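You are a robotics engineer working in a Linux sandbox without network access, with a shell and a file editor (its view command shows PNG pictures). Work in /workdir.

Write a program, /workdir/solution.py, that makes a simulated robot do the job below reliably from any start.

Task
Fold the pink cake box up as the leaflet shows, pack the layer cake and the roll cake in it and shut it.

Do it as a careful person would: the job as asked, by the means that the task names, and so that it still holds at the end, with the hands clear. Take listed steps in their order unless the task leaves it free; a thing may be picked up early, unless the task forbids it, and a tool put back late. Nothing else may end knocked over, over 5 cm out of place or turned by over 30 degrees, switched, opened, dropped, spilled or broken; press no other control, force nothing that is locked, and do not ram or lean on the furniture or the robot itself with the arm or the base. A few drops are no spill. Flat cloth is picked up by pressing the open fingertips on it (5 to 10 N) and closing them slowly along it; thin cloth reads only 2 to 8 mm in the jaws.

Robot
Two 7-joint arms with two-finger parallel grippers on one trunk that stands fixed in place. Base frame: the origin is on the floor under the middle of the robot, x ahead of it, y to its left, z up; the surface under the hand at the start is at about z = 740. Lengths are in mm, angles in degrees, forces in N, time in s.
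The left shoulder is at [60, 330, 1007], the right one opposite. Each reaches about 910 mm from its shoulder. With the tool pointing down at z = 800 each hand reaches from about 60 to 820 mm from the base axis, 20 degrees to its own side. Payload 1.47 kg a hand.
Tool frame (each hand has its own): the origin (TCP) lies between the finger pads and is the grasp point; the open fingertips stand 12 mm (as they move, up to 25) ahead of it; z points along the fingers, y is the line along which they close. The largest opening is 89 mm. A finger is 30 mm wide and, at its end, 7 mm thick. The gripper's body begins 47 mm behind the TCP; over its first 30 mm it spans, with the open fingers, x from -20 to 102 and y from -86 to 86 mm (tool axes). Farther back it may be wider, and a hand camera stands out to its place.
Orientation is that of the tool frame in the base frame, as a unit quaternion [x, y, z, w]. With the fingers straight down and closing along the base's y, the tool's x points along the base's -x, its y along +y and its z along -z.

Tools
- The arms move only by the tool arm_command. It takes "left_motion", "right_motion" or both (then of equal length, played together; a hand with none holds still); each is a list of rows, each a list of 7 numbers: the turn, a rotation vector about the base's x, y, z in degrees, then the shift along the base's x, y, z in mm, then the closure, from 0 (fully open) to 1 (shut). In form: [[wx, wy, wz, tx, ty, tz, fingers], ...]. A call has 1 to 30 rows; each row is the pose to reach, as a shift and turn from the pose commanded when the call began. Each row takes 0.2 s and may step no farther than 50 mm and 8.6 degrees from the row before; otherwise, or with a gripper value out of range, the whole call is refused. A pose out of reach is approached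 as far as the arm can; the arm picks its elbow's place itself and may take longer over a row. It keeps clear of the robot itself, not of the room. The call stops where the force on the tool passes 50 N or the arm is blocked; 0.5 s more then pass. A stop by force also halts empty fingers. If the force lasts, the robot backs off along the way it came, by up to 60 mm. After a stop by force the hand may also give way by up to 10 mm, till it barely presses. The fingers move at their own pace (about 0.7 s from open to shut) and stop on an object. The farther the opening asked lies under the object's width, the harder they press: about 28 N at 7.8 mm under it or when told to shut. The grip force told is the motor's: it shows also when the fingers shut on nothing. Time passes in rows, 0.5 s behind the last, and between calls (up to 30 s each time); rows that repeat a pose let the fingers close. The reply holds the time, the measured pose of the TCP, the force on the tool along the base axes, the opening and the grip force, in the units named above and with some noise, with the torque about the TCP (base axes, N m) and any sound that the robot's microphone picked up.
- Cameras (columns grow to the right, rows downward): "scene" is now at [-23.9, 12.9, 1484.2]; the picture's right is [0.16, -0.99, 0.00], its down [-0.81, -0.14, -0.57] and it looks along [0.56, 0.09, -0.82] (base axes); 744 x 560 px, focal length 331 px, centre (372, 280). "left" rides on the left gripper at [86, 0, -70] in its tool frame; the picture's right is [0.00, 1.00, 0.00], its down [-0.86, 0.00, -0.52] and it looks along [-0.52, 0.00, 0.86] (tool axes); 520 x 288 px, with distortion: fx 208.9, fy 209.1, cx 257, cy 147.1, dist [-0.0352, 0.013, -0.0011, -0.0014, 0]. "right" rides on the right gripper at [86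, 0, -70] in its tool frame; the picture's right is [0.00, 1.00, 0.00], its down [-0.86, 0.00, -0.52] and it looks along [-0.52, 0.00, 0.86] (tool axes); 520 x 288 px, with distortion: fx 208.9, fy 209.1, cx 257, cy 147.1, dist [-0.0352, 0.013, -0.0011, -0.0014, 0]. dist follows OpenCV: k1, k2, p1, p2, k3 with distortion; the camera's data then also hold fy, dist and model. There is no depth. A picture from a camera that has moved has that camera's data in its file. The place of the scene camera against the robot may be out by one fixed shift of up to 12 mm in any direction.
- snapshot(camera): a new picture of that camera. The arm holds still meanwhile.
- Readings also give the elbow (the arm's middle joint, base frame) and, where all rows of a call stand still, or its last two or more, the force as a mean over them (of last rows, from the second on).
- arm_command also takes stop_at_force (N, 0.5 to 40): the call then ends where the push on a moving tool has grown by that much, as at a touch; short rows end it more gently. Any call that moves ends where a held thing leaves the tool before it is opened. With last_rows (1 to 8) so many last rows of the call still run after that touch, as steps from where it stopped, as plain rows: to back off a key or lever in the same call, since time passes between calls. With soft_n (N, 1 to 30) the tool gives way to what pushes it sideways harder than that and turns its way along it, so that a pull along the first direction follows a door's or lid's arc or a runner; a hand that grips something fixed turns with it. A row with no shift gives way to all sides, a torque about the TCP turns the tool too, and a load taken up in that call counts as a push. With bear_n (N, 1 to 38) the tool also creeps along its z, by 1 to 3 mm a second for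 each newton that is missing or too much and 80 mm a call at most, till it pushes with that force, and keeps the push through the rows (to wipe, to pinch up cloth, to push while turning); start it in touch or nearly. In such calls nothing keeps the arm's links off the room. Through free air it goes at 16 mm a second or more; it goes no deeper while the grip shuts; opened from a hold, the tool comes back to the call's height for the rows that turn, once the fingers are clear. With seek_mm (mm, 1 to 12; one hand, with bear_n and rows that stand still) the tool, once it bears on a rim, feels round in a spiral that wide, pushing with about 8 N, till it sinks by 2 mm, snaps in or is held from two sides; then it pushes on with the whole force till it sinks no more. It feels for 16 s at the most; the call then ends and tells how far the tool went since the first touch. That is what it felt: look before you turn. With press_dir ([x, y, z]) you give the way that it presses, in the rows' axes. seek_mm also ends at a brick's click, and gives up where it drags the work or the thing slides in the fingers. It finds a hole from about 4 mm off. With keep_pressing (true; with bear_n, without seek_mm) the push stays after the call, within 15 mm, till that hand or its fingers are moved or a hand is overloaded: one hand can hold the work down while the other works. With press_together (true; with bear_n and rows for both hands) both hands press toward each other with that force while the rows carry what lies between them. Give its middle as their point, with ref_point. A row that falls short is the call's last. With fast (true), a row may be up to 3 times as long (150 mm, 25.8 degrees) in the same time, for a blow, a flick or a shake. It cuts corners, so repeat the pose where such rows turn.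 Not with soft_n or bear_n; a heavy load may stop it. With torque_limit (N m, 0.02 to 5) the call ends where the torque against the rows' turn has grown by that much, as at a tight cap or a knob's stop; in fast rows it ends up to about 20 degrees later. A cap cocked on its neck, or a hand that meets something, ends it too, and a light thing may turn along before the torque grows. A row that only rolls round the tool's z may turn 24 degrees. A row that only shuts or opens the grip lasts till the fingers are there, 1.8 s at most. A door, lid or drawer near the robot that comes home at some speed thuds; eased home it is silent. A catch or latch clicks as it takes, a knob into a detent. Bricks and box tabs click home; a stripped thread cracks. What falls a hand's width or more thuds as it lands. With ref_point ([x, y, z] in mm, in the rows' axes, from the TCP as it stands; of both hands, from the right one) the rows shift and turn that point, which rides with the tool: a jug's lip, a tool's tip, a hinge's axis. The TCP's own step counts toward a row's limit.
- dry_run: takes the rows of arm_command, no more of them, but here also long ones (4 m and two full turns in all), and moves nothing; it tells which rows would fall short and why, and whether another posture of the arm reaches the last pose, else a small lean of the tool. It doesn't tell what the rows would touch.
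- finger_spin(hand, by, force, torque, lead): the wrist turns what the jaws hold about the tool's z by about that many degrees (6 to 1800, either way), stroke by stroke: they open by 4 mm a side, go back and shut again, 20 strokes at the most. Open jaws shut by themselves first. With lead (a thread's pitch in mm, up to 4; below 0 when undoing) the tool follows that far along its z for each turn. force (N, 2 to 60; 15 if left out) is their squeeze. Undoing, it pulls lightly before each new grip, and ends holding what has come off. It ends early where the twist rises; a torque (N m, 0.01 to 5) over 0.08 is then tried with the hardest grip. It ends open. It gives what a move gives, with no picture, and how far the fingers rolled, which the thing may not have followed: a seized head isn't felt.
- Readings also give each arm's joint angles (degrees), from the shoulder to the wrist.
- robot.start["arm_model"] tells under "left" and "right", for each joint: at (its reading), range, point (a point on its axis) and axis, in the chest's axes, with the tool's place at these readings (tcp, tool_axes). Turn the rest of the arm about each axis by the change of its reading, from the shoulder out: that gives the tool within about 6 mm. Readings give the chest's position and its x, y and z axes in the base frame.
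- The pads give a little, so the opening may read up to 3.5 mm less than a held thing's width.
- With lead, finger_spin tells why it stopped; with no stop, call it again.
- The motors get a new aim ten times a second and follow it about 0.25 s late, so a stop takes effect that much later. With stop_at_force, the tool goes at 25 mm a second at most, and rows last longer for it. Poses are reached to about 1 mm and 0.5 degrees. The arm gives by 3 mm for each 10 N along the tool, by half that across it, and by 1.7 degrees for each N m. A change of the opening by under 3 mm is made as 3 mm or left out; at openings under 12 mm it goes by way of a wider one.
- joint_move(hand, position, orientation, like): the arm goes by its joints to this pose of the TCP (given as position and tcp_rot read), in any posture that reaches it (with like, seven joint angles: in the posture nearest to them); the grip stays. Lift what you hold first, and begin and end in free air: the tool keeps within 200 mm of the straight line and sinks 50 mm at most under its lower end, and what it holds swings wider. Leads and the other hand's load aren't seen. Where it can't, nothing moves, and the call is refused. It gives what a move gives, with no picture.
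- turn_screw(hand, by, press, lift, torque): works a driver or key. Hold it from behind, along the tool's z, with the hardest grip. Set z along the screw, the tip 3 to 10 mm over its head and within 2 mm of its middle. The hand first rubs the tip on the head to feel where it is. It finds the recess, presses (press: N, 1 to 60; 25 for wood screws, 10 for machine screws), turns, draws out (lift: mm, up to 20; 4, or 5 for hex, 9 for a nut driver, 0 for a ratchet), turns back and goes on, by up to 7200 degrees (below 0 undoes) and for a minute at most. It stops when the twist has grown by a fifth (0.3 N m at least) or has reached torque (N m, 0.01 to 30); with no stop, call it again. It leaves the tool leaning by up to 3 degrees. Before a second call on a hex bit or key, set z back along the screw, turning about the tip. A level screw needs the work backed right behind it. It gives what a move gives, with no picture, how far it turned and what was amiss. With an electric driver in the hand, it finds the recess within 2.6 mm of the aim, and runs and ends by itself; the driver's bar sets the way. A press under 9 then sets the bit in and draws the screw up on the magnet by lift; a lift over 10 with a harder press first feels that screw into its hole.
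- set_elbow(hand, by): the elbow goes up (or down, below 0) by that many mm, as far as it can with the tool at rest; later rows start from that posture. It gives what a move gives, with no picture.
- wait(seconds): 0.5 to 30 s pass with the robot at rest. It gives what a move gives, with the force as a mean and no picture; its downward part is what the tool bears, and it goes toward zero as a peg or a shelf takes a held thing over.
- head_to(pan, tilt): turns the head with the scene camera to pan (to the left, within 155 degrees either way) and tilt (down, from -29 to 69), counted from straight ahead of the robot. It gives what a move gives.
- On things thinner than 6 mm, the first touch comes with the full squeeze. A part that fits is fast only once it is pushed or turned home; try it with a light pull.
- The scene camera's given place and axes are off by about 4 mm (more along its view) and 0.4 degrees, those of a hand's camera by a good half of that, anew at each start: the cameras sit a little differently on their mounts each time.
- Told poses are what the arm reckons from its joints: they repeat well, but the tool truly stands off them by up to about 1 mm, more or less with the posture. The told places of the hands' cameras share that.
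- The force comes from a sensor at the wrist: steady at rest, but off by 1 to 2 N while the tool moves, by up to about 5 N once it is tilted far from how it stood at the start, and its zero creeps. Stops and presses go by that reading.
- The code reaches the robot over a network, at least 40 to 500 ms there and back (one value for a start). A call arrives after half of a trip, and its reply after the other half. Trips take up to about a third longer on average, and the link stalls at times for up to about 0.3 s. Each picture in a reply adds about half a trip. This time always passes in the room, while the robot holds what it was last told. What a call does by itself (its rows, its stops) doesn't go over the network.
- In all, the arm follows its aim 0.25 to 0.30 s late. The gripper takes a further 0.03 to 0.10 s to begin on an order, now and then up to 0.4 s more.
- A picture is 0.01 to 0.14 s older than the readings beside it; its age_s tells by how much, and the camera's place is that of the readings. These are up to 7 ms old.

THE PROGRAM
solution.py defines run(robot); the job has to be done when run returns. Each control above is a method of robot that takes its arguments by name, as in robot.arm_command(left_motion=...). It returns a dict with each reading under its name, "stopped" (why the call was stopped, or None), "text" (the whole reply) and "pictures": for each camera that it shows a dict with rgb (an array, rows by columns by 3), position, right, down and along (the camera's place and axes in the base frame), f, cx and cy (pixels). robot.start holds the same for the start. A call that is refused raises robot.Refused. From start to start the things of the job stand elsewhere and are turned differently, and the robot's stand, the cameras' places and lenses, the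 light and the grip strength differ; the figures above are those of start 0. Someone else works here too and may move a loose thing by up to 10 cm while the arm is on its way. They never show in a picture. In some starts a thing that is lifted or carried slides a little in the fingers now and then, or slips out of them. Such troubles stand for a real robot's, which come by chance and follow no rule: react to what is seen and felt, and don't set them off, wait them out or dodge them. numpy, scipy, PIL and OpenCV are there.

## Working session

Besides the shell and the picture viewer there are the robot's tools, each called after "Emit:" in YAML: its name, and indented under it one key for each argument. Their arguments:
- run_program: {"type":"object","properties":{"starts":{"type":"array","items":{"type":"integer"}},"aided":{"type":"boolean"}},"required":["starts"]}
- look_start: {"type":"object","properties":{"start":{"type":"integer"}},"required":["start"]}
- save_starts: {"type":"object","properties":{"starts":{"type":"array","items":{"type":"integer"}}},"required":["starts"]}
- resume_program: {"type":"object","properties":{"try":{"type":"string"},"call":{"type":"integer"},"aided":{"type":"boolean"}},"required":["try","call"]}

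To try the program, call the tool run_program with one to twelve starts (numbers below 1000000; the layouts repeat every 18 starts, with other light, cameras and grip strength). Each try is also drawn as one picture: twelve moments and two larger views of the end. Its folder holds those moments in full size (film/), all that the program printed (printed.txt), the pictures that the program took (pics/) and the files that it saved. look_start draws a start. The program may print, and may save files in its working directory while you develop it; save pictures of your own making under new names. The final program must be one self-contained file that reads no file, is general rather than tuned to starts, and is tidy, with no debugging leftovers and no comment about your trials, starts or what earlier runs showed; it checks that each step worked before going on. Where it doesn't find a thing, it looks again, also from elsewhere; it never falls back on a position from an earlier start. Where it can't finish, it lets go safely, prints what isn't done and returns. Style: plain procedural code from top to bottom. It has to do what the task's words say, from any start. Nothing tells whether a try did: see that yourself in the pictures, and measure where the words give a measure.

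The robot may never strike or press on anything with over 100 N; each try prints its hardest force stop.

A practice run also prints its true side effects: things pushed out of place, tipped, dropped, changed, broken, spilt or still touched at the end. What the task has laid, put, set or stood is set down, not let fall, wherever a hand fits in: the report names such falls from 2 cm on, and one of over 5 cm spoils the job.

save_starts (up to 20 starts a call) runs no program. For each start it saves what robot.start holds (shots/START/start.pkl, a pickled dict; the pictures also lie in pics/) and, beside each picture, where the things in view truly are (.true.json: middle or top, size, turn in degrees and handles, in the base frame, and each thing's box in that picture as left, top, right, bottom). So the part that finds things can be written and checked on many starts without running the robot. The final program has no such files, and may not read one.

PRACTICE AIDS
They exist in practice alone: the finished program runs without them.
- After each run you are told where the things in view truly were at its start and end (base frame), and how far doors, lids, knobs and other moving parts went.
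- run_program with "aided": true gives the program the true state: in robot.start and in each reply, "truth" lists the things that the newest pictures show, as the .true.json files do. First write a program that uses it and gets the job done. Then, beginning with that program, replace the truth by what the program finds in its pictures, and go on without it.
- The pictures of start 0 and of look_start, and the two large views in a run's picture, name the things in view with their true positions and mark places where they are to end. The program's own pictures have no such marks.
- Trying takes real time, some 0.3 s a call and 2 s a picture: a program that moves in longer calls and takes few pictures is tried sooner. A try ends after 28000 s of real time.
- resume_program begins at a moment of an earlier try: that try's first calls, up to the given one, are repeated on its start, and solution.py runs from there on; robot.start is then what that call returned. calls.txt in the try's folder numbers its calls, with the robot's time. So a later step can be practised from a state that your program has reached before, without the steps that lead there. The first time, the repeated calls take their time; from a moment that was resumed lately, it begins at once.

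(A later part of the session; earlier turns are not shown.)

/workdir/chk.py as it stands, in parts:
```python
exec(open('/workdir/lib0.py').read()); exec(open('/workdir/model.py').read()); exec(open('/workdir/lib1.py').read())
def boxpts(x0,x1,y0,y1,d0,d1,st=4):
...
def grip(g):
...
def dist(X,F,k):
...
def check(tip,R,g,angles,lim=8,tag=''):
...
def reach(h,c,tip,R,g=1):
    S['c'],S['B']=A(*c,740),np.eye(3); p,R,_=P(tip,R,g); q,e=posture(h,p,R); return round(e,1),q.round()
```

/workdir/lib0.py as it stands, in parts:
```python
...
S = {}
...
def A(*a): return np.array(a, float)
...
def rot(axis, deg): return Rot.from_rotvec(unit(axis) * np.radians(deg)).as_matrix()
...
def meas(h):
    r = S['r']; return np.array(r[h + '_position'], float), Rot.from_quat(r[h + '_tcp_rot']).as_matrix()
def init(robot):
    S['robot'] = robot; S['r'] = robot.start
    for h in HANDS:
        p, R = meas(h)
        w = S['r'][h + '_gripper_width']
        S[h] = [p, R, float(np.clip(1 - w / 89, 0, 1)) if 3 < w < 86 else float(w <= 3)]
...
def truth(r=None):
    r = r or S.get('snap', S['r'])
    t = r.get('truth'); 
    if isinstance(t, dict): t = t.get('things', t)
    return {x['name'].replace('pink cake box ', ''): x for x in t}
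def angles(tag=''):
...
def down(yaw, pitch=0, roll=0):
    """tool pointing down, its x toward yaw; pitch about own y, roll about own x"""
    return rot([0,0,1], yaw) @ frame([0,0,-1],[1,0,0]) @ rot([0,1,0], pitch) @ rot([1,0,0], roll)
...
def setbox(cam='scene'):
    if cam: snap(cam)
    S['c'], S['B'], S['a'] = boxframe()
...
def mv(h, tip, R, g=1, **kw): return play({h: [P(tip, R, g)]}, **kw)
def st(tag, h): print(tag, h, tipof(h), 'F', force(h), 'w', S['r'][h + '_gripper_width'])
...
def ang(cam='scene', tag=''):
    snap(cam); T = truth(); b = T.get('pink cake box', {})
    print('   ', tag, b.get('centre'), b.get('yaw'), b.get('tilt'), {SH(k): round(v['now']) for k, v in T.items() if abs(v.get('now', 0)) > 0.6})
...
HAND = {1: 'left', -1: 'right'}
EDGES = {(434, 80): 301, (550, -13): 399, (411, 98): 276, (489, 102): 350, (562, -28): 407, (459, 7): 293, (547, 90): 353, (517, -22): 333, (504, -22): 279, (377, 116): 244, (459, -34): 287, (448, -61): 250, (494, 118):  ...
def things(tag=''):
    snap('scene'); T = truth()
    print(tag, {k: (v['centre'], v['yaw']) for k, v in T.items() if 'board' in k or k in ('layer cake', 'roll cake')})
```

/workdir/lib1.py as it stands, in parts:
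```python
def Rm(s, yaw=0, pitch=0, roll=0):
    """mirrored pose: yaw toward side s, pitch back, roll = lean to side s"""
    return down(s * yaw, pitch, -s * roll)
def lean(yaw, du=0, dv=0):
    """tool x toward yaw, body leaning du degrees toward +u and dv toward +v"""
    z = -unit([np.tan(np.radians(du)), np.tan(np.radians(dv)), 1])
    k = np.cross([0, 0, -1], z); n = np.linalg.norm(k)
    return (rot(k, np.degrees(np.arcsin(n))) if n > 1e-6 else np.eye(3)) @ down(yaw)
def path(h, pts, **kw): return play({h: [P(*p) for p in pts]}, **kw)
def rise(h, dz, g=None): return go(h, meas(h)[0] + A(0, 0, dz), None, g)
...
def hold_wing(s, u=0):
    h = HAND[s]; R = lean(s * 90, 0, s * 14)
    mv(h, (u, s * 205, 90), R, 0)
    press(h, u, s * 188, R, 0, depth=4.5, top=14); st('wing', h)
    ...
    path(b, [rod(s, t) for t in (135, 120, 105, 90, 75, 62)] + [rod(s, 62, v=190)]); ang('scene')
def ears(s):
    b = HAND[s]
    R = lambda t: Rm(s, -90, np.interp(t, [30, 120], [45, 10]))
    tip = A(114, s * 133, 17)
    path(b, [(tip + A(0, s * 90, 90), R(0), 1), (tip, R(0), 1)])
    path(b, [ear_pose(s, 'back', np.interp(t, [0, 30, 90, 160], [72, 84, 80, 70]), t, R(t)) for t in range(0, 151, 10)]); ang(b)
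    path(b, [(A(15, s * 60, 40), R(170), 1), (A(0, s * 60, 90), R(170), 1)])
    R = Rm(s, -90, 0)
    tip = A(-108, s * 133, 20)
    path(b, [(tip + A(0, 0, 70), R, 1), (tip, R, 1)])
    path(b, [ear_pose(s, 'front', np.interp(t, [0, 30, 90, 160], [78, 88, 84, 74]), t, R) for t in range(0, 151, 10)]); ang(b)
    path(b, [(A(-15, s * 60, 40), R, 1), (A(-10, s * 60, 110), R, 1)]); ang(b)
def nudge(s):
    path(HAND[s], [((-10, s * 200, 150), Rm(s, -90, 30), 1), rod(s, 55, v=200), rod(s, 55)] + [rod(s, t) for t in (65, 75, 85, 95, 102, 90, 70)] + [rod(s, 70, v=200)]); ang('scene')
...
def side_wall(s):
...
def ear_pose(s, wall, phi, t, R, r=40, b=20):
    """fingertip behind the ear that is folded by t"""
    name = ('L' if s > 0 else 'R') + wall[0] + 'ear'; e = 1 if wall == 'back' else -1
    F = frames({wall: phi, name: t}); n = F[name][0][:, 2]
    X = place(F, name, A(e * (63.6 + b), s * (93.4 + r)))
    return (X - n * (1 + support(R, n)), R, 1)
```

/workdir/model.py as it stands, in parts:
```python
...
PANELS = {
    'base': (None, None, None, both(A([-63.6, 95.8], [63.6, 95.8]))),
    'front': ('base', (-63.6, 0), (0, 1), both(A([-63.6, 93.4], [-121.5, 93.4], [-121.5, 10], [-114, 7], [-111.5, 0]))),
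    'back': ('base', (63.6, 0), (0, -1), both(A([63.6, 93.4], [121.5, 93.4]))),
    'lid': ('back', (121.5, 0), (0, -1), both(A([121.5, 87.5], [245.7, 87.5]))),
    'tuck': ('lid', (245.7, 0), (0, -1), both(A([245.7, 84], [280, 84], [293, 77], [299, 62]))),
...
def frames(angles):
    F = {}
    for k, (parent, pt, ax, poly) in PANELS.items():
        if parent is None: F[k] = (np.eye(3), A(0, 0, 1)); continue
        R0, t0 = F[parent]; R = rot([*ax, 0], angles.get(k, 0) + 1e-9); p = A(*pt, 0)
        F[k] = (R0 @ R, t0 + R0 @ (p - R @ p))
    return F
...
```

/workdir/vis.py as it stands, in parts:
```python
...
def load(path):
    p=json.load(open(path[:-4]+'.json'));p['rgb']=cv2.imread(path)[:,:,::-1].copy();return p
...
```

View /workdir/tmp/m.png

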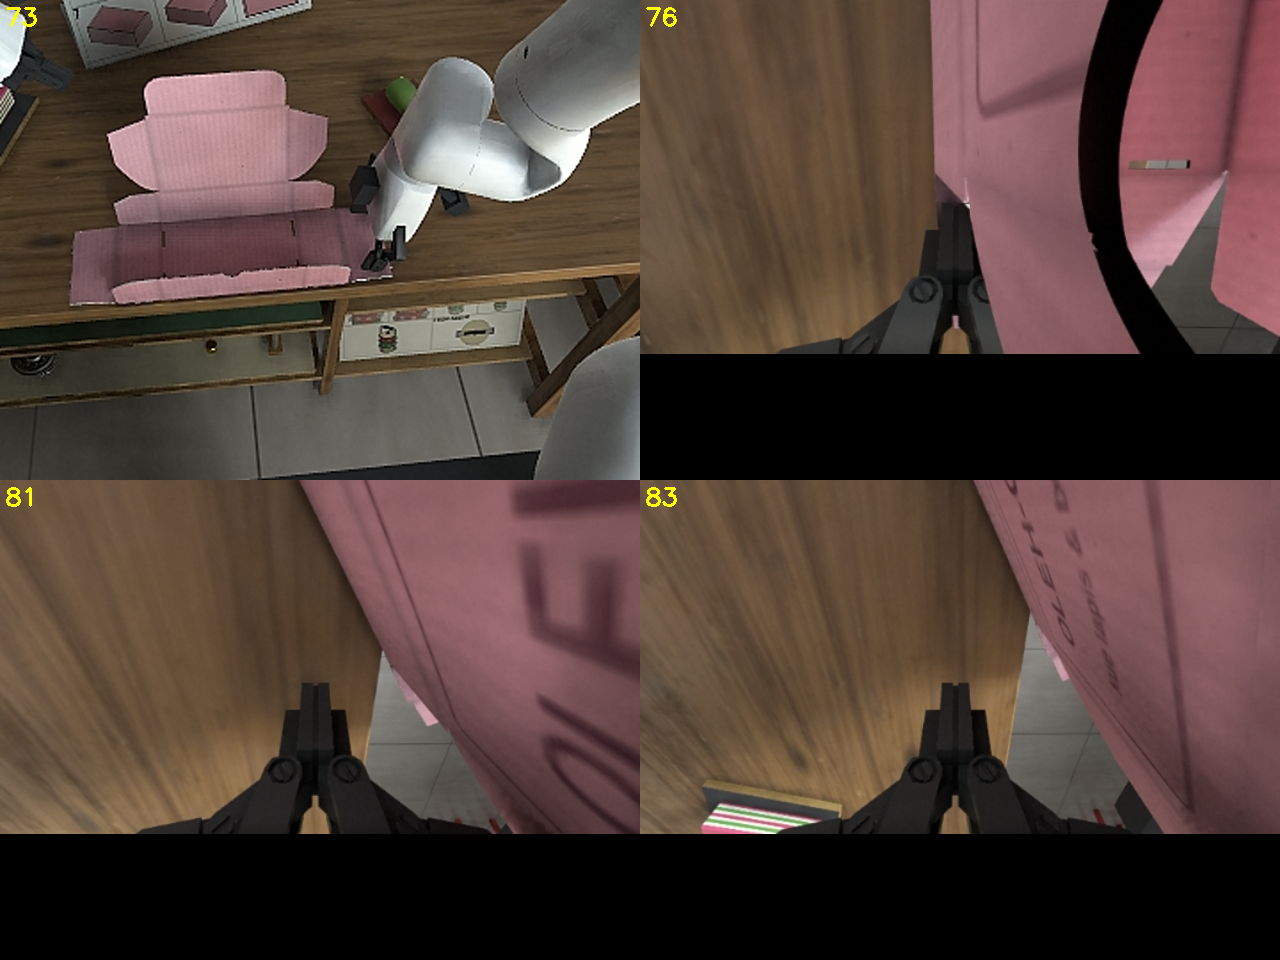

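```bash
cd /workdir && cat >> chk.py <<'E'
_G={}
def clear(tip,R,g,angles,skip=(),keys=None):
    if g not in _G: _G[g]={k:v[::3] if len(v)>1500 else v for k,v in grip(g).items()}
    F=frames(angles); best=(1e9,'')
    for n,Pt in _G[g].items():
        X=Pt@R.T+tip
        if X[:,2].min()<best[0]: best=(X[:,2].min(),n+'-table')
        for k in keys or PANELS:
            if n+'-'+k in skip: continue
            d=dist(X,F,k)
            if d<best[0]: best=(d,n+'-'+k)
    return best
E
cat > tmp/c1.py <<'E'
exec(open('/workdir/chk.py').read())
s=1
keys=['back','lid','Lwing','Lbear','Lfear','Louter','front','tuck']
for t in (0,30,60,90,120,150):
    res=[]
    for yaw in (-150,-120,-90,-60,-45,-30,0):
        for pitch in (0,15,30,45,60):
            R=Rm(s,yaw,pitch)
            p=ear_pose(s,'back',81,t,R,b=24)
            c=min(clear(p[0],R,1,dict(back=bk,front=86,Lbear=t),('finger-Lbear',),keys) for bk in (78,88))
            res.append((round(c[0]),yaw,pitch,c[1]))
    res.sort(reverse=True); print(t,res[:9])
E
time python3 tmp/c1.py
```

```text
0 [(9, -90, 60, 'finger-table'), (9, -120, 60, 'finger-table'), (9, -150, 60, 'finger-table'), (8, -30, 60, 'finger-Louter'), (7, -45, 60, 'knuckle-Lbear'), (7, -60, 60, 'knuckle-Lbear'), (-1, 0, 60, 'block-Lfear'), (-1, 0, 45, 'cam-Lwing'), (-1, 0, 30, 'knuckle-Lwing')]
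30 [(11, -60, 60, 'finger-Louter'), (10, -90, 60, 'finger-Louter'), (10, -120, 60, 'finger-Louter'), (8, -45, 60, 'knuckle-Lbear'), (7, -30, 60, 'body-Lfear'), (0, 0, 45, 'cam-Lwing'), (0, -90, 45, 'cam-Lwing'), (0, -150, 60, 'cam-Lwing'), (-1, 0, 60, 'block-Lfear')]
60 [(14, -60, 60, 'finger-Louter'), (14, -90, 60, 'finger-Louter'), (13, -90, 45, 'cam-Lwing'), (11, -30, 45, 'knuckle-Lbear'), (11, -45, 45, 'cam-Lwing'), (10, -45, 60, 'body-Lfear'), (10, -60, 45, 'cam-Lwing'), (8, 0, 45, 'knuckle-Lbear'), (4, -120, 60, 'cam-Lwing')]
90 [(18, -60, 45, 'finger-Louter'), (16, -90, 60, 'finger-Louter'), (13, -45, 45, 'body-Lfear'), (12, -60, 60, 'body-Lfear'), (11, 0, 45, 'knuckle-Lbear'), (11, -30, 45, 'body-Lfear'), (5, -60, 30, 'cam-lid'), (3, 0, 60, 'body-front'), (2, -45, 60, 'body-Lfear')]
120 [(16, 0, 45, 'body-front'), (11, -45, 45, 'body-Lfear'), (9, -30, 45, 'body-front'), (9, -60, 45, 'body-Lwing'), (4, 0, 60, 'body-front'), (2, -60, 60, 'body-Lfear'), (2, -90, 60, 'body-Lwing'), (1, -60, 30, 'body-Lwing'), (0, -45, 30, 'cam-lid')]
150 [(13, -45, 45, 'block-Lfear'), (11, 0, 45, 'block-front'), (7, -60, 60, 'body-Lfear'), (4, -30, 45, 'block-Lfear'), (1, -60, 45, 'body-Lwing'), (-1, 0, 60, 'body-front'), (-1, 0, 30, 'cam-lid'), (-1, 0, 15, 'cam-lid'), (-1, 0, 0, 'body-lid')]
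real	0m7.377s
user	0m7.553s
sys	0m0.020s
```

```bash
cd /workdir && python3 - <<'E'
s=open('lib1.py').read()
a=s.index('def ears(s):'); b=s.index('def nudge(s):')
s=s[:a]+'''def back_ear(s, t):
    R = Rm(s, np.interp(t, [30, 90, 120], [-90, -60, -45]), np.interp(t, [30, 100], [60, 46]))
    return ear_pose(s, 'back', np.interp(t, [0, 30, 90, 160], [78, 86, 82, 74]), t, R, b=24)
def front_ear(s, t):
    return ear_pose(s, 'front', np.interp(t, [0, 30, 90, 160], [78, 88, 84, 74]), t, Rm(s, -90, 20), b=24)
def ears(s, top=150):
    b = HAND[s]
    tip, R, _ = back_ear(s, 0); tip = tip + A(22, 0, 0)
    path(b, [(tip + A(0, s * 100, 90), Rm(s, -90, 40), 1), (tip + A(0, s * 50, 20), R, 1), (tip, R, 1)])
    path(b, [back_ear(s, t) for t in range(0, top + 1, 10)]); st('ear', b); ang(b)
    tip, R, _ = back_ear(s, top)
    path(b, [(tip + A(-25, 0, 10), R, 1), (tip + A(-45, s * 20, 55), R, 1)]); ang(b)
    tip, R, _ = front_ear(s, 0); tip = tip - A(22, 0, 0)
    path(b, [(tip + A(0, 0, 75), R, 1), (tip, R, 1)])
    path(b, [front_ear(s, t) for t in range(0, top + 1, 10)]); st('ear', b); ang(b)
    tip, R, _ = front_ear(s, top)
    path(b, [(tip + A(22, 0, 10), R, 1), (tip + A(22, 0, 60), R, 1), (A(-40, s * 150, 110), R, 1)]); ang(b)
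def sync(*hs):
    for h in hs: S[h][0], S[h][1] = meas(h)
'''+s[b:]
open('lib1.py','w').write(s)
E
cat > tmp/c1.py <<'E'
exec(open('/workdir/chk.py').read())
s=1
W=dict(back=81,front=86)
for t in range(0,151,30):
    p=back_ear(s,t); check(p[0],p[1],1,dict(W,Lbear=t),tag=str(t)); print('   ',reach('left',(380,0),*p),reach('left',(480,0),*p))
tip,R,_=back_ear(s,150)
check(tip + A(-25, 0, 10), R,1,dict(W,Lbear=110));check(tip + A(-45, 20, 55), R,1,dict(W,Lbear=78))
for t in range(0,151,30):
    p=front_ear(s,t); check(p[0],p[1],1,dict(W,Lbear=78,Lfear=t),tag=str(t)); print('   ',reach('left',(380,0),*p),reach('left',(480,0),*p))
tip,R,_=front_ear(s,150)
check(tip + A(22, 0, 10), R,1,dict(W,Lbear=78,Lfear=110));check(tip + A(22, 0, 60), R,1,dict(W,Lbear=78,Lfear=78))
E
python3 tmp/c1.py
```

```text
0 [ 82. 133.  22.] finger-Lbear -1
    (np.float64(0.0), array([  6.,  54., -17., 113., -98., -75.,  13.])) (np.float64(0.0), array([ -12.,   38.,   12.,  113.,   67.,   59., -144.]))
30 [ 58. 135.  25.] finger-Lbear -1
    (np.float64(0.0), array([  4.,  51., -16., 120., -98., -74.,   9.])) (np.float64(0.0), array([ -11.,   34.,   11.,  118.,   70.,   60., -147.]))
60 [ 39. 127.  28.] finger-Lbear 1
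    (np.float64(0.0), array([ -4.,  37.,  -6., 143., -83., -58.,   0.])) (np.float64(0.0), array([  4.,  47., -12., 117., -90., -61.,  21.]))
90 [ 27. 108.  30.] finger-Lbear 1
    (np.float64(0.0), array([ -0.,  27.,   2., 161., -52., -51.,  -9.])) (np.float64(0.0), array([ -2.,  33.,   1., 138., -68., -44.,  11.]))
120 [28. 85. 33.] finger-Lbear 0
    (np.float64(0.0), array([ 22.,  23.,   1., 166., -18., -54.,  -5.])) (np.float64(0.0), array([ 10.,  28.,   4., 149., -32., -42.,   1.]))
150 [41. 64. 32.] finger-Lbear -1
    (np.float64(0.0), array([ 26.,  24.,   1., 163., -16., -52.,  -3.])) (np.float64(0.0), array([ 13.,  29.,   4., 145., -30., -40.,   2.]))
 [16. 64. 42.] finger-Lbear -1
 [-4. 84. 87.] 
0 [-80. 133.  22.] finger-Lfear -1; knuckle-Lfear 8
    (np.float64(0.0), array([  44.,  -11.,   -8.,  167.,   52.,   19., -103.])) (np.float64(0.0), array([  23.,    4.,    2.,  150.,   46.,   25., -107.]))
30 [-59. 137.  25.] finger-Lfear -1
    (np.float64(0.0), array([  38.,   -9.,   -6.,  164.,   50.,   21., -104.])) (np.float64(0.0), array([  19.,    6.,    3.,  146.,   43.,   27., -106.]))
60 [-40. 130.  27.] finger-Lfear 1
    (np.float64(0.0), array([  35.,   -6.,   -4.,  160.,   49.,   22., -104.])) (np.float64(0.0), array([  18.,    9.,    5.,  142.,   41.,   28., -104.]))
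90 [-26. 109.  29.] finger-Lfear 0
    (np.float64(0.0), array([  35.,   -2.,   -1.,  156.,   49.,   22., -102.])) (np.float64(0.0), array([  18.,   11.,    6.,  138.,   39.,   28., -101.]))
120 [-25.  89.  32.] finger-Lfear -0
    (np.float64(0.0), array([ 37.,  -1.,  -1., 154.,  48.,  22., -98.])) (np.float64(0.0), array([ 20.,  12.,   6., 137.,  38.,  27., -97.]))
150 [-37.  67.  33.] finger-Lfear -1
    (np.float64(0.0), array([ 41.,  -1.,  -0., 154.,  49.,  20., -95.])) (np.float64(0.0), array([ 24.,  12.,   6., 137.,  39.,  26., -95.]))
 [-15.  67.  43.] finger-Lfear -1
 [-15.  67.  93.] 
```

```bash
cd /workdir && cat > tmp/lay.py <<'E'
import json,numpy as np,cv2
exec(open('lib0.py').read()); exec(open('model.py').read())
ims=[]
for n in range(18):
    t=json.load(open(f'shots/{n}/pics/000_scene.true.json'))
    T=truth({'truth':t}) 
    im=np.full((300,400,3),255,np.uint8)
    px=lambda X:np.int32(np.c_[200-X[:,1]*0.3,300-(X[:,0]-100)*0.3])
    b=T['pink cake box']; c=A(*b['centre'][:2]); R=rot([0,0,1],b['yaw']+90)[:2,:2]
    for k,v in PANELS.items(): cv2.polylines(im,[px(v[3]@R.T+c)],True,(200,150,255))
    e=min(EDGES.items(), key=lambda kv: np.hypot(kv[0][0]-c[0],kv[0][1]-c[1]))[1]
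    cv2.polylines(im,[px(A([e,-700],[e,700]))],False,(0,0,0))
    o=[]
    for k,v in T.items():
        if 'board' in k or k in('layer cake','roll cake') or 'leaf' in k:
            sz=v['size']; Rr=rot([0,0,1],v['yaw'])[:2,:2]
            cv2.polylines(im,[px(A([1,1],[1,-1],[-1,-1],[-1,1])*A(*sz[:2])/2@Rr.T+A(*v['centre'][:2]))],True,(0,0,0)); o.append((k[:5],v['centre'][:2],v['yaw']))
    cv2.polylines(im,[px(A([1,1],[1,-1],[-1,-1],[-1,1])*A(64,215)+A(470,0))],True,(255,0,0))
    cv2.putText(im,str(n),(5,20),0,0.6,(0,0,255)); ims.append(im)
    if n==0: print(list(T))
cv2.imwrite('tmp/m.png',np.vstack([np.hstack(ims[i:i+4]) for i in range(0,16,4)]+[np.hstack(ims[16:]+ims[:2])]))
E
python3 tmp/lay.py
```

```text
['pink cake box', 'layer cake', 'inside', 'roll cake', 'left front ear', 'left inner wall', 'left wall top', 'left outer wall', 'front wall', 'left back ear', 'black work board', 'back wall', 'left lid wing', 'right front ear', 'bread plate', 'right outer wall']
```

View /workdir/tmp/m.png

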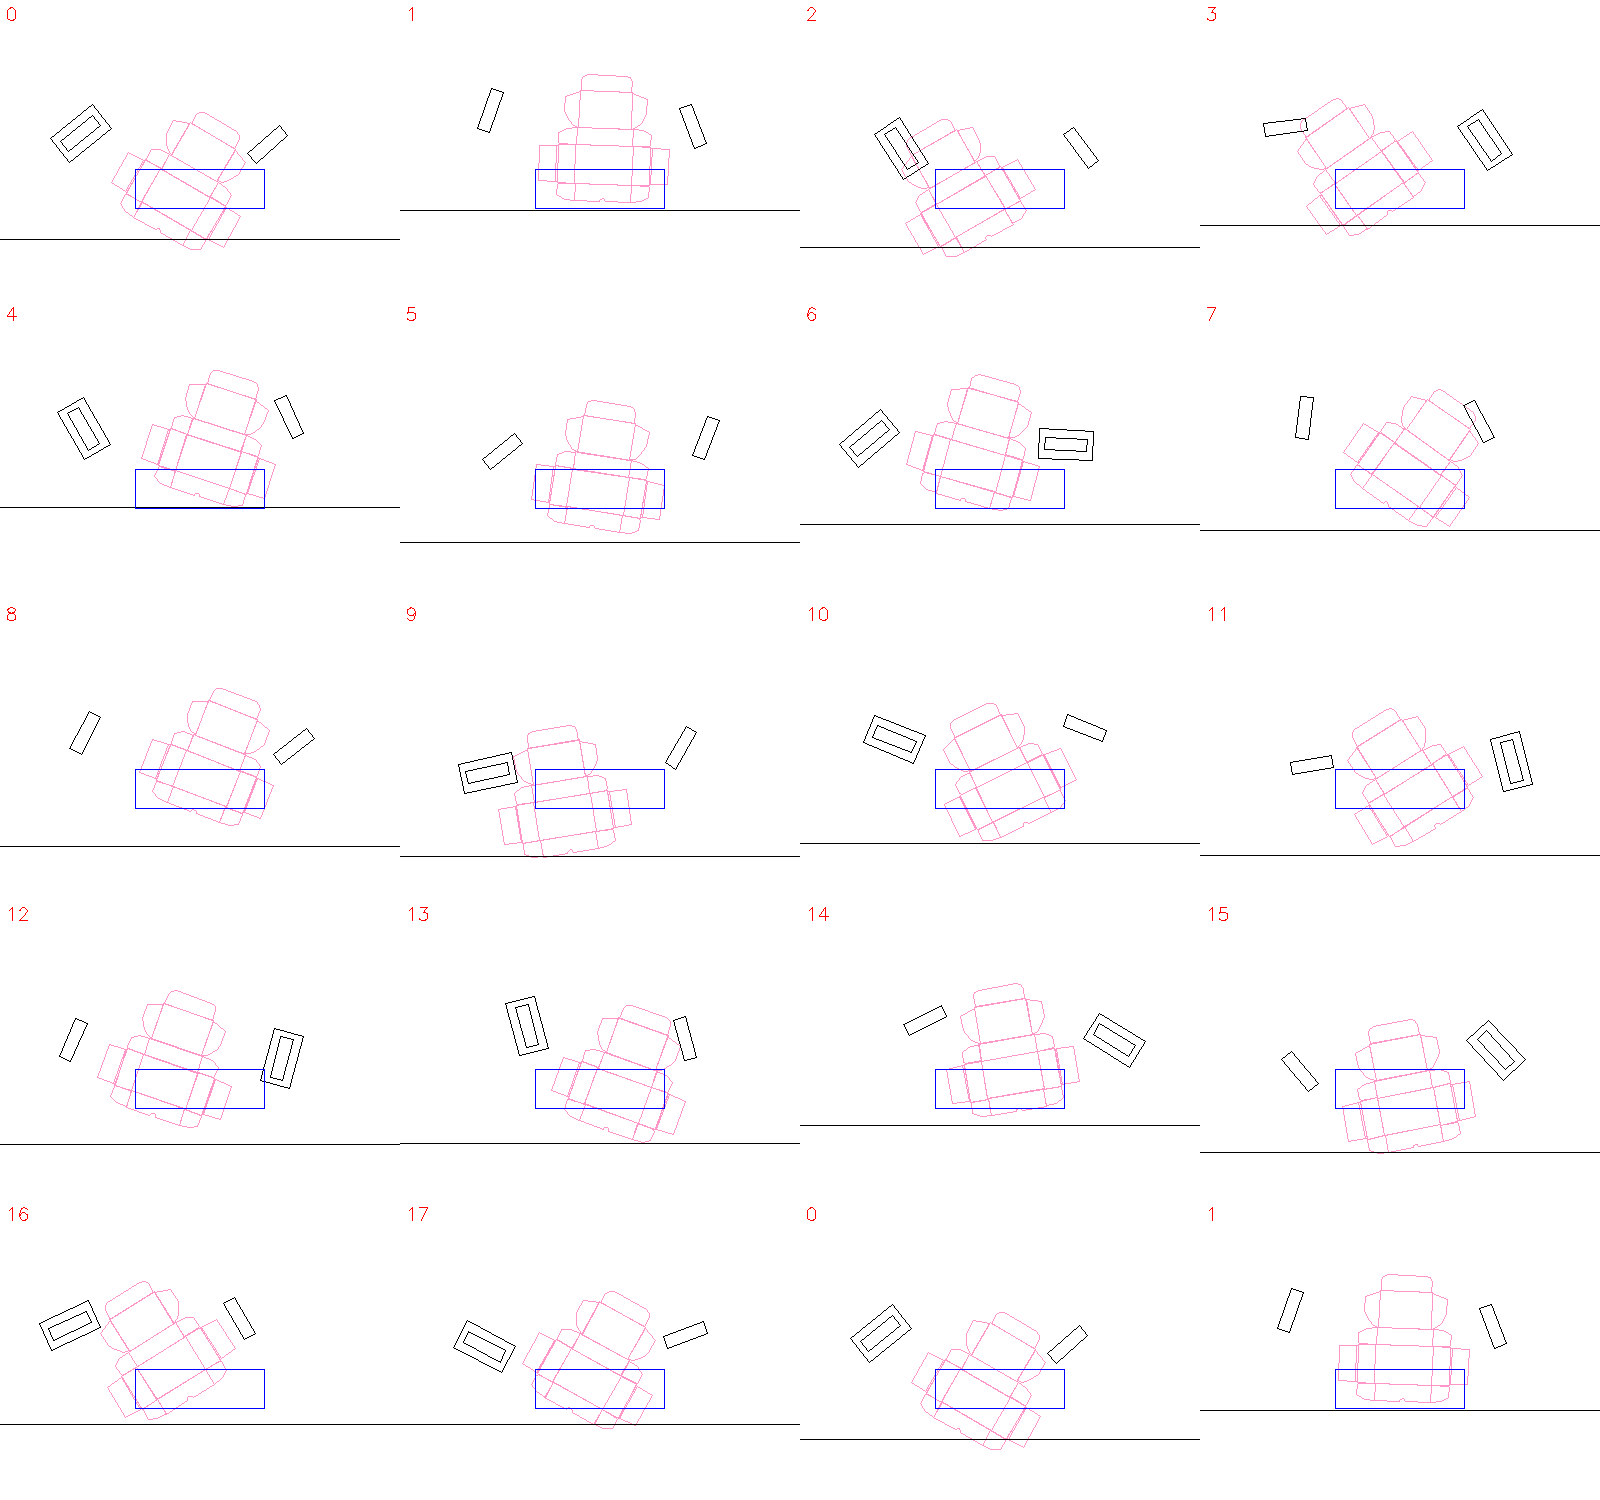

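```bash
cd /workdir && cat > tmp/c1.py <<'E'
exec(open('/workdir/chk.py').read())
s=1
keys=['back','lid','Lwing','Lbear','Lfear','Louter','front','tuck']
import itertools
tab={}
for yaw,du,dv in itertools.product((-30,0,20,40,60,90),(-30,-15,0,15),(35,45,55)):
    R=lean(yaw,du,dv); row=[]
    for t in (0,30,60,90,120,150):
        p=ear_pose(s,'back',81,t,R,b=24)
        c=min(clear(p[0],R,1,dict(back=bk,front=86,Lbear=t),('finger-Lbear','finger-table','finger-Louter'),keys) for bk in (78,88))
        row.append(c)
    tab[yaw,du,dv]=row
for k,row in sorted(tab.items(),key=lambda kv:-sum(min(c[0],10) for c in kv[1]))[:14]: print(k,[(round(c[0]),c[1]) for c in row])
E
time python3 tmp/c1.py
```

```text
(20, -30, 55) [(6, 'knuckle-Lbear'), (13, 'knuckle-Lbear'), (20, 'knuckle-table'), (22, 'knuckle-table'), (19, 'finger-back'), (12, 'finger-back')]
(0, -15, 55) [(7, 'knuckle-Lbear'), (15, 'knuckle-Lbear'), (21, 'knuckle-table'), (22, 'finger-back'), (17, 'cam-Lwing'), (7, 'cam-Lwing')]
(40, -30, 45) [(5, 'body-Lwing'), (10, 'knuckle-Lbear'), (19, 'knuckle-Lbear'), (21, 'body-Lwing'), (16, 'body-Lfear'), (9, 'body-Lwing')]
(20, -30, 45) [(5, 'knuckle-Lbear'), (10, 'knuckle-Lbear'), (18, 'knuckle-Lbear'), (24, 'finger-table'), (20, 'finger-back'), (8, 'cam-Lwing')]
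(90, -30, 35) [(7, 'knuckle-Lbear'), (8, 'knuckle-Lbear'), (15, 'knuckle-Lbear'), (21, 'body-Lfear'), (16, 'body-Lfear'), (7, 'knuckle-Lwing')]
(90, -30, 45) [(6, 'knuckle-Lbear'), (10, 'cam-table'), (13, 'cam-table'), (15, 'cam-table'), (15, 'cam-table'), (3, 'knuckle-Lwing')]
(40, -30, 55) [(5, 'knuckle-Lbear'), (12, 'knuckle-Lbear'), (18, 'knuckle-table'), (20, 'knuckle-table'), (10, 'body-Lwing'), (3, 'body-Lwing')]
(40, -30, 35) [(-1, 'knuckle-Lwing'), (8, 'knuckle-Lbear'), (15, 'knuckle-Lbear'), (22, 'body-Lfear'), (18, 'body-Lfear'), (11, 'finger-back')]
(20, -15, 45) [(4, 'body-Lwing'), (12, 'knuckle-Lwing'), (11, 'body-Lwing'), (10, 'body-Lwing'), (9, 'body-Lwing'), (3, 'body-Lwing')]
(0, -30, 55) [(5, 'knuckle-Lbear'), (13, 'knuckle-Lbear'), (18, 'knuckle-table'), (20, 'knuckle-table'), (16, 'cam-Lwing'), (2, 'cam-Lwing')]
(60, -30, 45) [(5, 'knuckle-Lbear'), (10, 'knuckle-Lbear'), (18, 'knuckle-Lbear'), (18, 'body-Lfear'), (13, 'body-Lwing'), (0, 'body-Lwing')]
(-30, 15, 55) [(12, 'knuckle-Lbear'), (17, 'knuckle-table'), (14, 'body-Lwing'), (14, 'body-Lwing'), (4, 'body-Lwing'), (-1, 'body-Lwing')]
(60, -30, 55) [(5, 'knuckle-Lbear'), (10, 'cam-table'), (14, 'cam-table'), (16, 'cam-table'), (11, 'knuckle-Lwing'), (-1, 'body-Lwing')]
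(20, -15, 55) [(7, 'knuckle-Lbear'), (15, 'knuckle-Lbear'), (21, 'knuckle-table'), (10, 'body-Lwing'), (7, 'body-Lwing'), (-1, 'body-Lwing')]
real	0m14.356s
user	0m14.515s
sys	0m0.028s
```

```bash
cd /workdir && python3 - <<'E'
s=open('lib1.py').read()
a=s.index('def back_ear(s, t):'); b=s.index('def sync(')
s=s[:a]+'''def back_ear(s, t):
    R = lean(s * 20, np.interp(t, [0, 90], [-15, -30]), s * 52)
    return ear_pose(s, 'back', np.interp(t, [0, 30, 90, 160], [78, 86, 82, 74]), t, R, b=24)
def front_ear(s, t):
    return ear_pose(s, 'front', np.interp(t, [0, 30, 90, 160], [78, 88, 84, 74]), t, lean(0, 0, s * 15), b=24)
def ears(s, top=150):
    b = HAND[s]
    tip, R, _ = back_ear(s, 0); tip = tip + A(20, 0, 0)
    path(b, [(tip + A(0, s * 70, 80), R, 1), (tip + A(0, s * 40, 15), R, 1), (tip, R, 1)])
    path(b, [back_ear(s, t) for t in range(0, top + 1, 10)]); st('ear', b); ang(b)
    tip, R, _ = back_ear(s, top)
    path(b, [(tip + A(-25, 0, 10), R, 1), (tip + A(-45, s * 20, 55), R, 1)]); ang(b)
    tip, R, _ = front_ear(s, 0); tip = tip - A(20, 0, 0)
    path(b, [(tip + A(0, 0, 75), R, 1), (tip, R, 1)])
    path(b, [front_ear(s, t) for t in range(0, top + 1, 10)]); st('ear', b); ang(b)
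    tip, R, _ = front_ear(s, top)
    path(b, [(tip + A(10, 0, 10), R, 1), (tip + A(10, 0, 60), R, 1), (A(-60, s * 170, 110), R, 1)]); ang(b)
'''+s[b:]
open('lib1.py','w').write(s)
E
cat > tmp/c1.py <<'E'
exec(open('/workdir/chk.py').read())
s=1
W=dict(back=81,front=86)
for t in range(0,151,30):
    p=back_ear(s,t); check(p[0],p[1],1,dict(W,Lbear=t),tag=str(t)); print('   ',reach('left',(380,0),*p)[1],reach('left',(480,0),*p)[1])
tip,R,_=back_ear(s,150)
check(tip + A(-25, 0, 10), R,1,dict(W,Lbear=110));check(tip + A(-45, 20, 55), R,1,dict(W,Lbear=78))
for t in range(0,151,30):
    p=front_ear(s,t); check(p[0],p[1],1,dict(W,Lbear=78,Lfear=t),tag=str(t)); print('   ',reach('left',(380,0),*p)[1],reach('left',(480,0),*p)[1])
tip,R,_=front_ear(s,150)
check(tip + A(10, 0, 10), R,1,dict(W,Lbear=78,Lfear=110));check(tip + A(10, 0, 60), R,1,dict(W,Lbear=78,Lfear=78))
E
python3 tmp/c1.py
```

```text
0 [ 85. 133.  21.] finger-Lbear -1; knuckle-Lbear 7
    [  2.  18.   4. 141.  90.  48. -54.] [ -3.  30.   8. 121.  80.  47. -44.]
30 [ 60. 137.  25.] finger-Lbear -1
    [  4.  13.   2. 148.  96.  48. -61.] [ -1.  25.   6. 129.  88.  46. -52.]
60 [ 40. 128.  28.] finger-Lbear 1
    [  9.   9.   1. 153. 106.  47. -69.] [  3.  21.   4. 135.  97.  45. -60.]
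90 [ 27. 106.  30.] finger-Lbear 2
    [ 16.   7.  -0. 156. 118.  45. -76.] [ 10.  19.   2. 138. 108.  43. -67.]
120 [31. 80. 32.] finger-Lbear 1
    [ 21.   8.  -1. 154. 123.  43. -76.] [ 15.  20.   1. 136. 111.  42. -67.]
150 [40. 65. 32.] finger-Lbear -1
    [ 24.  10.  -1. 151. 124.  42. -75.] [ 17.  21.   1. 134. 112.  40. -66.]
 [15. 65. 42.] finger-Lbear -1
 [-5. 85. 87.] 
0 [-85. 133.  21.] finger-Lfear 1; knuckle-Lfear 5
    [ 43. -12.  -5. 168.  37.  18.   3.] [ 26.   3.   1. 150.  35.  23.  -5.]
30 [-61. 138.  25.] finger-Lfear -1
    [ 38.  -9.  -4. 164.  36.  20.   0.] [ 23.   5.   2. 146.  33.  26.  -5.]
60 [-39. 128.  27.] finger-Lfear -1
    [ 35.  -5.  -2. 160.  36.  21.  -0.] [ 21.   9.   3. 142.  31.  27.  -3.]
90 [-26. 104.  29.] finger-Lfear -0; cam-Lwing 1
    [ 36.  -2.  -1. 155.  35.  22.   3.] [ 23.  11.   3. 137.  29.  27.   1.]
120 [-26.  88.  32.] finger-Lfear -1; cam-Lwing 0
    [ 37.  -1.  -0. 154.  34.  22.   6.] [ 25.  12.   3. 136.  28.  28.   3.]
150 [-35.  68.  33.] finger-Lfear -1
    [ 41.  -0.  -0. 153.  34.  21.  10.] [ 28.  12.   3. 136.  28.  27.   6.]
 [-25.  68.  43.] finger-Lfear -1; cam-lid 2; cam-Lwing 1
 [-25.  68.  93.] 
```

```bash
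cd /workdir && sed -i 's/t, lean(0, 0, s \* 15), b=24)/t, lean(-s * 60, 0, s * 10), b=24)/' lib1.py && python3 tmp/c1.py | tail -14 && cat > e14.py <<'E'
def run(robot):
    init(robot); setbox()
    S['left'][2] = 1; S['right'][2] = 0
    ears(1)
    rise('right', 110); sync('right'); mv('left', (-20, 190, 130), down(0), 0); setbox()
    hold_wing(1); mv('right', (20, -260, 130), down(0), 1); ears(-1); ang('scene')
    rise('left', 110); sync('left'); mv('left', (-20, 230, 130), down(0), 1); mv('right', (-60, -200, 140), down(0), 0.45); setbox()
    side_wall(1)
E
cat lib0.py model.py lib1.py e14.py > solution.py
```

```text
0 [-86. 133.  21.] finger-Lfear -1; knuckle-Lfear 4
    [ 43. -11.  -5. 167.  21.  19. -42.] [ 27.   3.   1. 150.  22.  24. -52.]
30 [-61. 138.  25.] finger-Lfear -0
    [ 38.  -9.  -4. 163.  22.  21. -46.] [ 24.   6.   2. 146.  21.  26. -53.]
60 [-39. 128.  27.] finger-Lfear 0
    [ 36.  -5.  -2. 159.  22.  22. -46.] [ 22.   9.   3. 141.  19.  27. -51.]
90 [-26. 113.  29.] finger-Lfear 0
    [ 35.  -2.  -1. 155.  21.  23. -45.] [ 23.  11.   3. 137.  18.  28. -49.]
120 [-25.  88.  32.] finger-Lfear -1
    [ 38.  -0.  -0. 152.  20.  23. -41.] [ 25.  13.   3. 135.  17.  29. -46.]
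150 [-41.  64.  32.] finger-front 5; finger-Lfear -1
    [ 42.   0.   0. 152.  20.  22. -36.] [ 29.  12.   3. 135.  17.  28. -42.]
 [-31.  64.  42.] finger-Lfear -1
 [-31.  64.  92.] 
```

Emit:
resume_program:
  try: "runs/025_start1"
  call: 60
  aided: true

```text
start 1: the program ran to its end; ended at 237 s after 58 calls; force stops 0; side effects: cake box left inner is still touched; picture: runs/026_start1/film.png
truly, at the start (base frame, mm): pink cake box middle [550.0, -13.0, 741.0], turned -92.0 degrees; layer cake middle [731.0, 365.0, 769.0], turned -19.0 degrees; pink cake box inside top [554.0, -13.0, 742.0], turned -92.0 degrees; roll cake middle [679.0, -310.0, 769.0], turned -159.0 degrees
truly, at the end (base frame, mm): pink cake box middle [487.0, -42.0, 741.0], turned -83.0 degrees; layer cake middle [731.0, 365.0, 769.0], turned -19.0 degrees; pink cake box inside top [491.0, -42.0, 742.0], turned -83.0 degrees; roll cake middle [679.0, -310.0, 769.0], turned -159.0 degrees; pink cake box left inner wall middle [471.0, 82.0, 817.0], turned to 2.3 degrees (shut 90.0, open 0.0); pink cake box left wall top middle [470.0, 90.0, 787.0], turned to 53.7 degrees (shut 90.0, open 0.0); pink cake box left outer wall middle [472.0, 72.0, 763.0], turned to 49.2 degrees (shut 90.0, open 0.0); pink cake box left front ear middle [438.0, 48.0, 770.0], turned to 84.4 degrees (shut 90.0, open 0.0); pink cake box front wall middle [422.0, -50.0, 770.0], turned to 86.2 degrees (shut 90.0, open 0.0); pink cake box left back ear middle [518.0, 64.0, 775.0], turned to 74.8 degrees (shut 90.0, open 0.0); pink cake box left lid wing middle [569.0, 79.0, 859.0], turned to 0.1 degrees (shut 90.0, open 0.0); pink cake box right front ear middle [462.0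, -145.0, 770.0], turned to 79.6 degrees (shut 90.0, open 0.0); pink cake box lid middle [582.0, -30.0, 857.0], turned to -0.3 degrees (shut 90.0, open 0.0); pink cake box back wall middle [558.0, -33.0, 769.0], turned to 74.5 degrees (shut 90.0, open 0.0); pink cake box right back ear middle [544.0, -137.0, 775.0], turned to 73.8 degrees (shut 90.0, open 0.0); pink cake box right outer wall middle [503.0, -166.0, 741.0], turned to 0.1 degrees (shut 90.0, open 0.0)
truly, parts that move: pink cake box left front ear turns from 90 (shut) to 0 (open) degrees: -0 at the start, -14.2 to 150.3 on the way, 84.4 at the end; pink cake box left inner wall turns from 90 (shut) to 0 (open) degrees: 0 at the start, 0 to 13.1 on the way, 2.3 at the end; pink cake box left wall top turns from 90 (shut) to 0 (open) degrees: 0 at the start, -0.1 to 87.7 on the way, 53.7 at the end; pink cake box left outer wall turns from 90 (shut) to 0 (open) degrees: 0 at the start, -0.8 to 85.2 on the way, 49.2 at the end; pink cake box front wall turns from 90 (shut) to 0 (open) degrees: 0 at the start, 0 to 144.8 on the way, 86.2 at the end; pink cake box left back ear turns from 90 (shut) to 0 (open) degrees: 0 at the start, -1.1 to 143.6 on the way, 74.8 at the end; pink cake box back wall turns from 90 (shut) to 0 (open) degrees: -0 at the start, -1.6 to 89.8 on the way, 74.5 at the end; pink cake box lid turns from 90 (shut) to 0 (open) degrees: 0 at the start, -0.5 to 11.6 on the way, -0.3 at the end
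LB_ear': 73, 'LF_ear': 77}
     [471.0, 0.0, 741.0] -90.0 0 {'RB_ear': 74, 'LB_ear': 73, 'LF_ear': 77, 'F_wall': 76}
ear right [-40.  -64.1  32.1] F [ 0.7 -0.3  0.4] w 0.0
     [474.0, 0.0, 741.0] -89.0 0 {'RF_ear': 155, 'F_wall': 75, 'RB_ear': 74, 'LB_ear': 73, 'LF_ear': 77, 'B_wall': 70}
     [474.0, 0.0, 741.0] -89.0 0 {'LB_ear': 73, 'LF_ear': 77, 'RF_ear': 80, 'RB_ear': 74}
     [474.0, 0.0, 741.0] -89.0 0 {'LB_ear': 73, 'LF_ear': 77, 'RF_ear': 80, 'RB_ear': 74}
pinch right [-63.1 -54.8  31.4] F [0.2 0.4 0.4] w 1.9
     [474.0, 4.0, 769.0] -89.0 13 {'RF_ear': 80, 'F_wall': 80, 'RO_wall': 5, 'RB_ear': 74, 'RW_top': 1, 'RI_wall': 1, 'B_wall': 70, 'LF_ear': 77, 'LB_ear': 73}
     [475.0, 0.0, 742.0] -89.0 1 {'LI_wall': 7, 'RF_ear': 80, 'F_wall': 89, 'LW_top': 8, 'LO_wall': 11, 'RO_wall': 1, 'RB_ear': 74, 'LF_ear': 77, 'RW_top': 1, 'LB_ear': 73, 'B_wall': 70, 'RI_wall': 1}
raised left [-18.6 127.5  98.8] F [-1.8  1.5  1.6] w 37.1
     [476.0, -1.0, 744.0] -89.0 2 {'LI_wall': 7, 'RF_ear': 80, 'F_wall': 91, 'LW_top': 41, 'LF_ear': 89, 'LO_wall': 53, 'LB_ear': 73, 'RB_ear': 74, 'RW_top': 1, 'B_wall': 70}
over left [-16.6  80.8  69. ] F [-1.5  0.7 12. ] w 38.7
     [475.0, -1.0, 741.0] -89.0 0 {'LI_wall': 13, 'RF_ear': 80, 'LW_top': 81, 'F_wall': 90, 'LF_ear': 88, 'LO_wall': 61, 'LB_ear': 84, 'RB_ear': 74, 'RW_top': 1, 'B_wall': 69}
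down left [-11.8  74.7  37.9] F [ 5.5 -2.8 14.4] w 62.4
     [473.0, 1.0, 741.0] -89.0 0 {'LI_wall': 5, 'LW_top': 88, 'LF_ear': 89, 'LO_wall': 85, 'RF_ear': 80, 'F_wall': 90, 'LB_ear': 133, 'RB_ear': 74, 'B_wall': 77, 'RW_top': 1}
near left [-17.1  90.6  15.3] F [ 7.3 -3.7 15.5] w 81.3
     [469.0, 3.0, 741.0] -87.0 0 {'LF_ear': 89, 'LO_wall': 81, 'LW_top': 84, 'LI_wall': 12, 'RF_ear': 80, 'F_wall': 91, 'LB_ear': 126, 'RB_ear': 74, 'B_wall': 76, 'RW_top': 1}
shut left [-17.7  92.8  14.6] F [ 6.1 -4.2 14.5] w 84.0
     [469.0, 3.0, 741.0] -87.0 0 {'LO_wall': 80, 'LF_ear': 89, 'LW_top': 84, 'LI_wall': 12, 'RF_ear': 80, 'F_wall': 91, 'LB_ear': 126, 'RB_ear': 74, 'B_wall': 76, 'RW_top': 1}
     [469.0, 4.0, 741.0] -87.0 0 {'LF_ear': 89, 'LO_wall': 80, 'LW_top': 84, 'LI_wall': 12, 'RF_ear': 80, 'F_wall': 91, 'LB_ear': 126, 'RB_ear': 74, 'B_wall': 76, 'RW_top': 1}
   stopped: stopped in row 3 (left hand): the held thing left the tool; the commanded pose is now the measured one
     [487.0, -42.0, 741.0] -83.0 0 {'LI_wall': 2, 'LW_top': 54, 'LO_wall': 49, 'LF_ear': 84, 'F_wall': 86, 'LB_ear': 75, 'RF_ear': 80, 'B_wall': 74, 'RB_ear': 74}
```

```bash
cd /workdir && head -24 runs/026_start1/printed.txt | cut -c1-200; ls runs/026_start1/pics | grep png | tr '\n' ' '; cat runs/026_start1/calls.txt | tail -34 | tr '\n' ';'
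```

```text
ear left [39.2 65.2 31.9] F [-0.4  0.6  0.5] w 0.0
     [470.0, 0.0, 741.0] -90.0 0 {'LB_ear': 144, 'B_wall': 71, 'RB_ear': -1}
     [470.0, 0.0, 741.0] -90.0 0 {'LB_ear': 73, 'RB_ear': -1, 'F_wall': 86}
ear left [-40.3  64.2  31.2] F [0.4 0.5 0.4] w 0.0
     [471.0, 0.0, 741.0] -90.0 0 {'LF_ear': 150, 'F_wall': 78, 'LB_ear': 73, 'RB_ear': -1, 'B_wall': 70}
     [471.0, 0.0, 741.0] -90.0 0 {'RB_ear': -1, 'LF_ear': 77, 'LB_ear': 73}
wing left [ -0.  188.5   5. ] F [-3.3  0.9 10.2] w 89.3
ear right [ 40.5 -64.1  31.9] F [0.3 0.5 0.6] w 0.0
     [471.0, 0.0, 741.0] -90.0 0 {'RB_ear': 146, 'B_wall': 71, 'LB_ear': 73, 'LF_ear': 77}
     [471.0, 0.0, 741.0] -90.0 0 {'RB_ear': 74, 'LB_ear': 73, 'LF_ear': 77, 'F_wall': 76}
ear right [-40.  -64.1  32.1] F [ 0.7 -0.3  0.4] w 0.0
     [474.0, 0.0, 741.0] -89.0 0 {'RF_ear': 155, 'F_wall': 75, 'RB_ear': 74, 'LB_ear': 73, 'LF_ear': 77, 'B_wall': 70}
     [474.0, 0.0, 741.0] -89.0 0 {'LB_ear': 73, 'LF_ear': 77, 'RF_ear': 80, 'RB_ear': 74}
     [474.0, 0.0, 741.0] -89.0 0 {'LB_ear': 73, 'LF_ear': 77, 'RF_ear': 80, 'RB_ear': 74}
pinch right [-63.1 -54.8  31.4] F [0.2 0.4 0.4] w 1.9
     [474.0, 4.0, 769.0] -89.0 13 {'RF_ear': 80, 'F_wall': 80, 'RO_wall': 5, 'RB_ear': 74, 'RW_top': 1, 'RI_wall': 1, 'B_wall': 70, 'LF_ear': 77, 'LB_ear': 73}
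     [475.0, 0.0, 742.0] -89.0 1 {'LI_wall': 7, 'RF_ear': 80, 'F_wall': 89, 'LW_top': 8, 'LO_wall': 11, 'RO_wall': 1, 'RB_ear': 74, 'LF_ear': 77, 'RW_top': 1, 'LB_ear': 73, 'B_wall': 70, 'RI_wall': 1}
raised left [-18.6 127.5  98.8] F [-1.8  1.5  1.6] w 37.1
     [476.0, -1.0, 744.0] -89.0 2 {'LI_wall': 7, 'RF_ear': 80, 'F_wall': 91, 'LW_top': 41, 'LF_ear': 89, 'LO_wall': 53, 'LB_ear': 73, 'RB_ear': 74, 'RW_top': 1, 'B_wall': 70}
over left [-16.6  80.8  69. ] F [-1.5  0.7 12. ] w 38.7
     [475.0, -1.0, 741.0] -89.0 0 {'LI_wall': 13, 'RF_ear': 80, 'LW_top': 81, 'F_wall': 90, 'LF_ear': 88, 'LO_wall': 61, 'LB_ear': 84, 'RB_ear': 74, 'RW_top': 1, 'B_wall': 69}
down left [-11.8  74.7  37.9] F [ 5.5 -2.8 14.4] w 62.4
     [473.0, 1.0, 741.0] -89.0 0 {'LI_wall': 5, 'LW_top': 88, 'LF_ear': 89, 'LO_wall': 85, 'RF_ear': 80, 'F_wall': 90, 'LB_ear': 133, 'RB_ear': 74, 'B_wall': 77, 'RW_top': 1}
near left [-17.1  90.6  15.3] F [ 7.3 -3.7 15.5] w 81.3
078_scene.png 079_scene.png 083_left.png 085_left.png 089_left.png 091_left.png 094_scene.png 103_right.png 105_right.png 109_right.png 111_right.png 112_scene.png 116_scene.png 121_scene.png 124_scene.png 126_scene.png 128_left.png 130_left.png 132_left.png 134_left.png 136_left.png 141_scene.png 85 194.0 s arm_command;86 197.9 s arm_command;87 198.0 s snapshot;88 199.9 s arm_command;89 200.0 s snapshot;90 200.2 s snapshot;91 201.6 s arm_command;92 204.7 s arm_command;93 207.0 s arm_command;94 207.1 s snapshot;95 210.8 s arm_command;96 212.4 s arm_command;97 214.9 s arm_command;98 216.4 s arm_command;99 216.5 s snapshot;100 218.0 s arm_command;101 219.2 s arm_command;102 219.4 s snapshot;103 222.9 s arm_command;104 223.0 s snapshot;105 225.7 s arm_command;106 225.8 s snapshot;107 227.5 s arm_command;108 227.6 s snapshot;109 229.3 s arm_command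;110 229.5 s snapshot;111 231.4 s arm_command;112 231.5 s snapshot;113 233.0 s arm_command;114 233.1 s snapshot;115 234.4 s arm_command;116 235.6 s arm_command;117 236.7 s arm_command;118 236.8 s snapshot;
```

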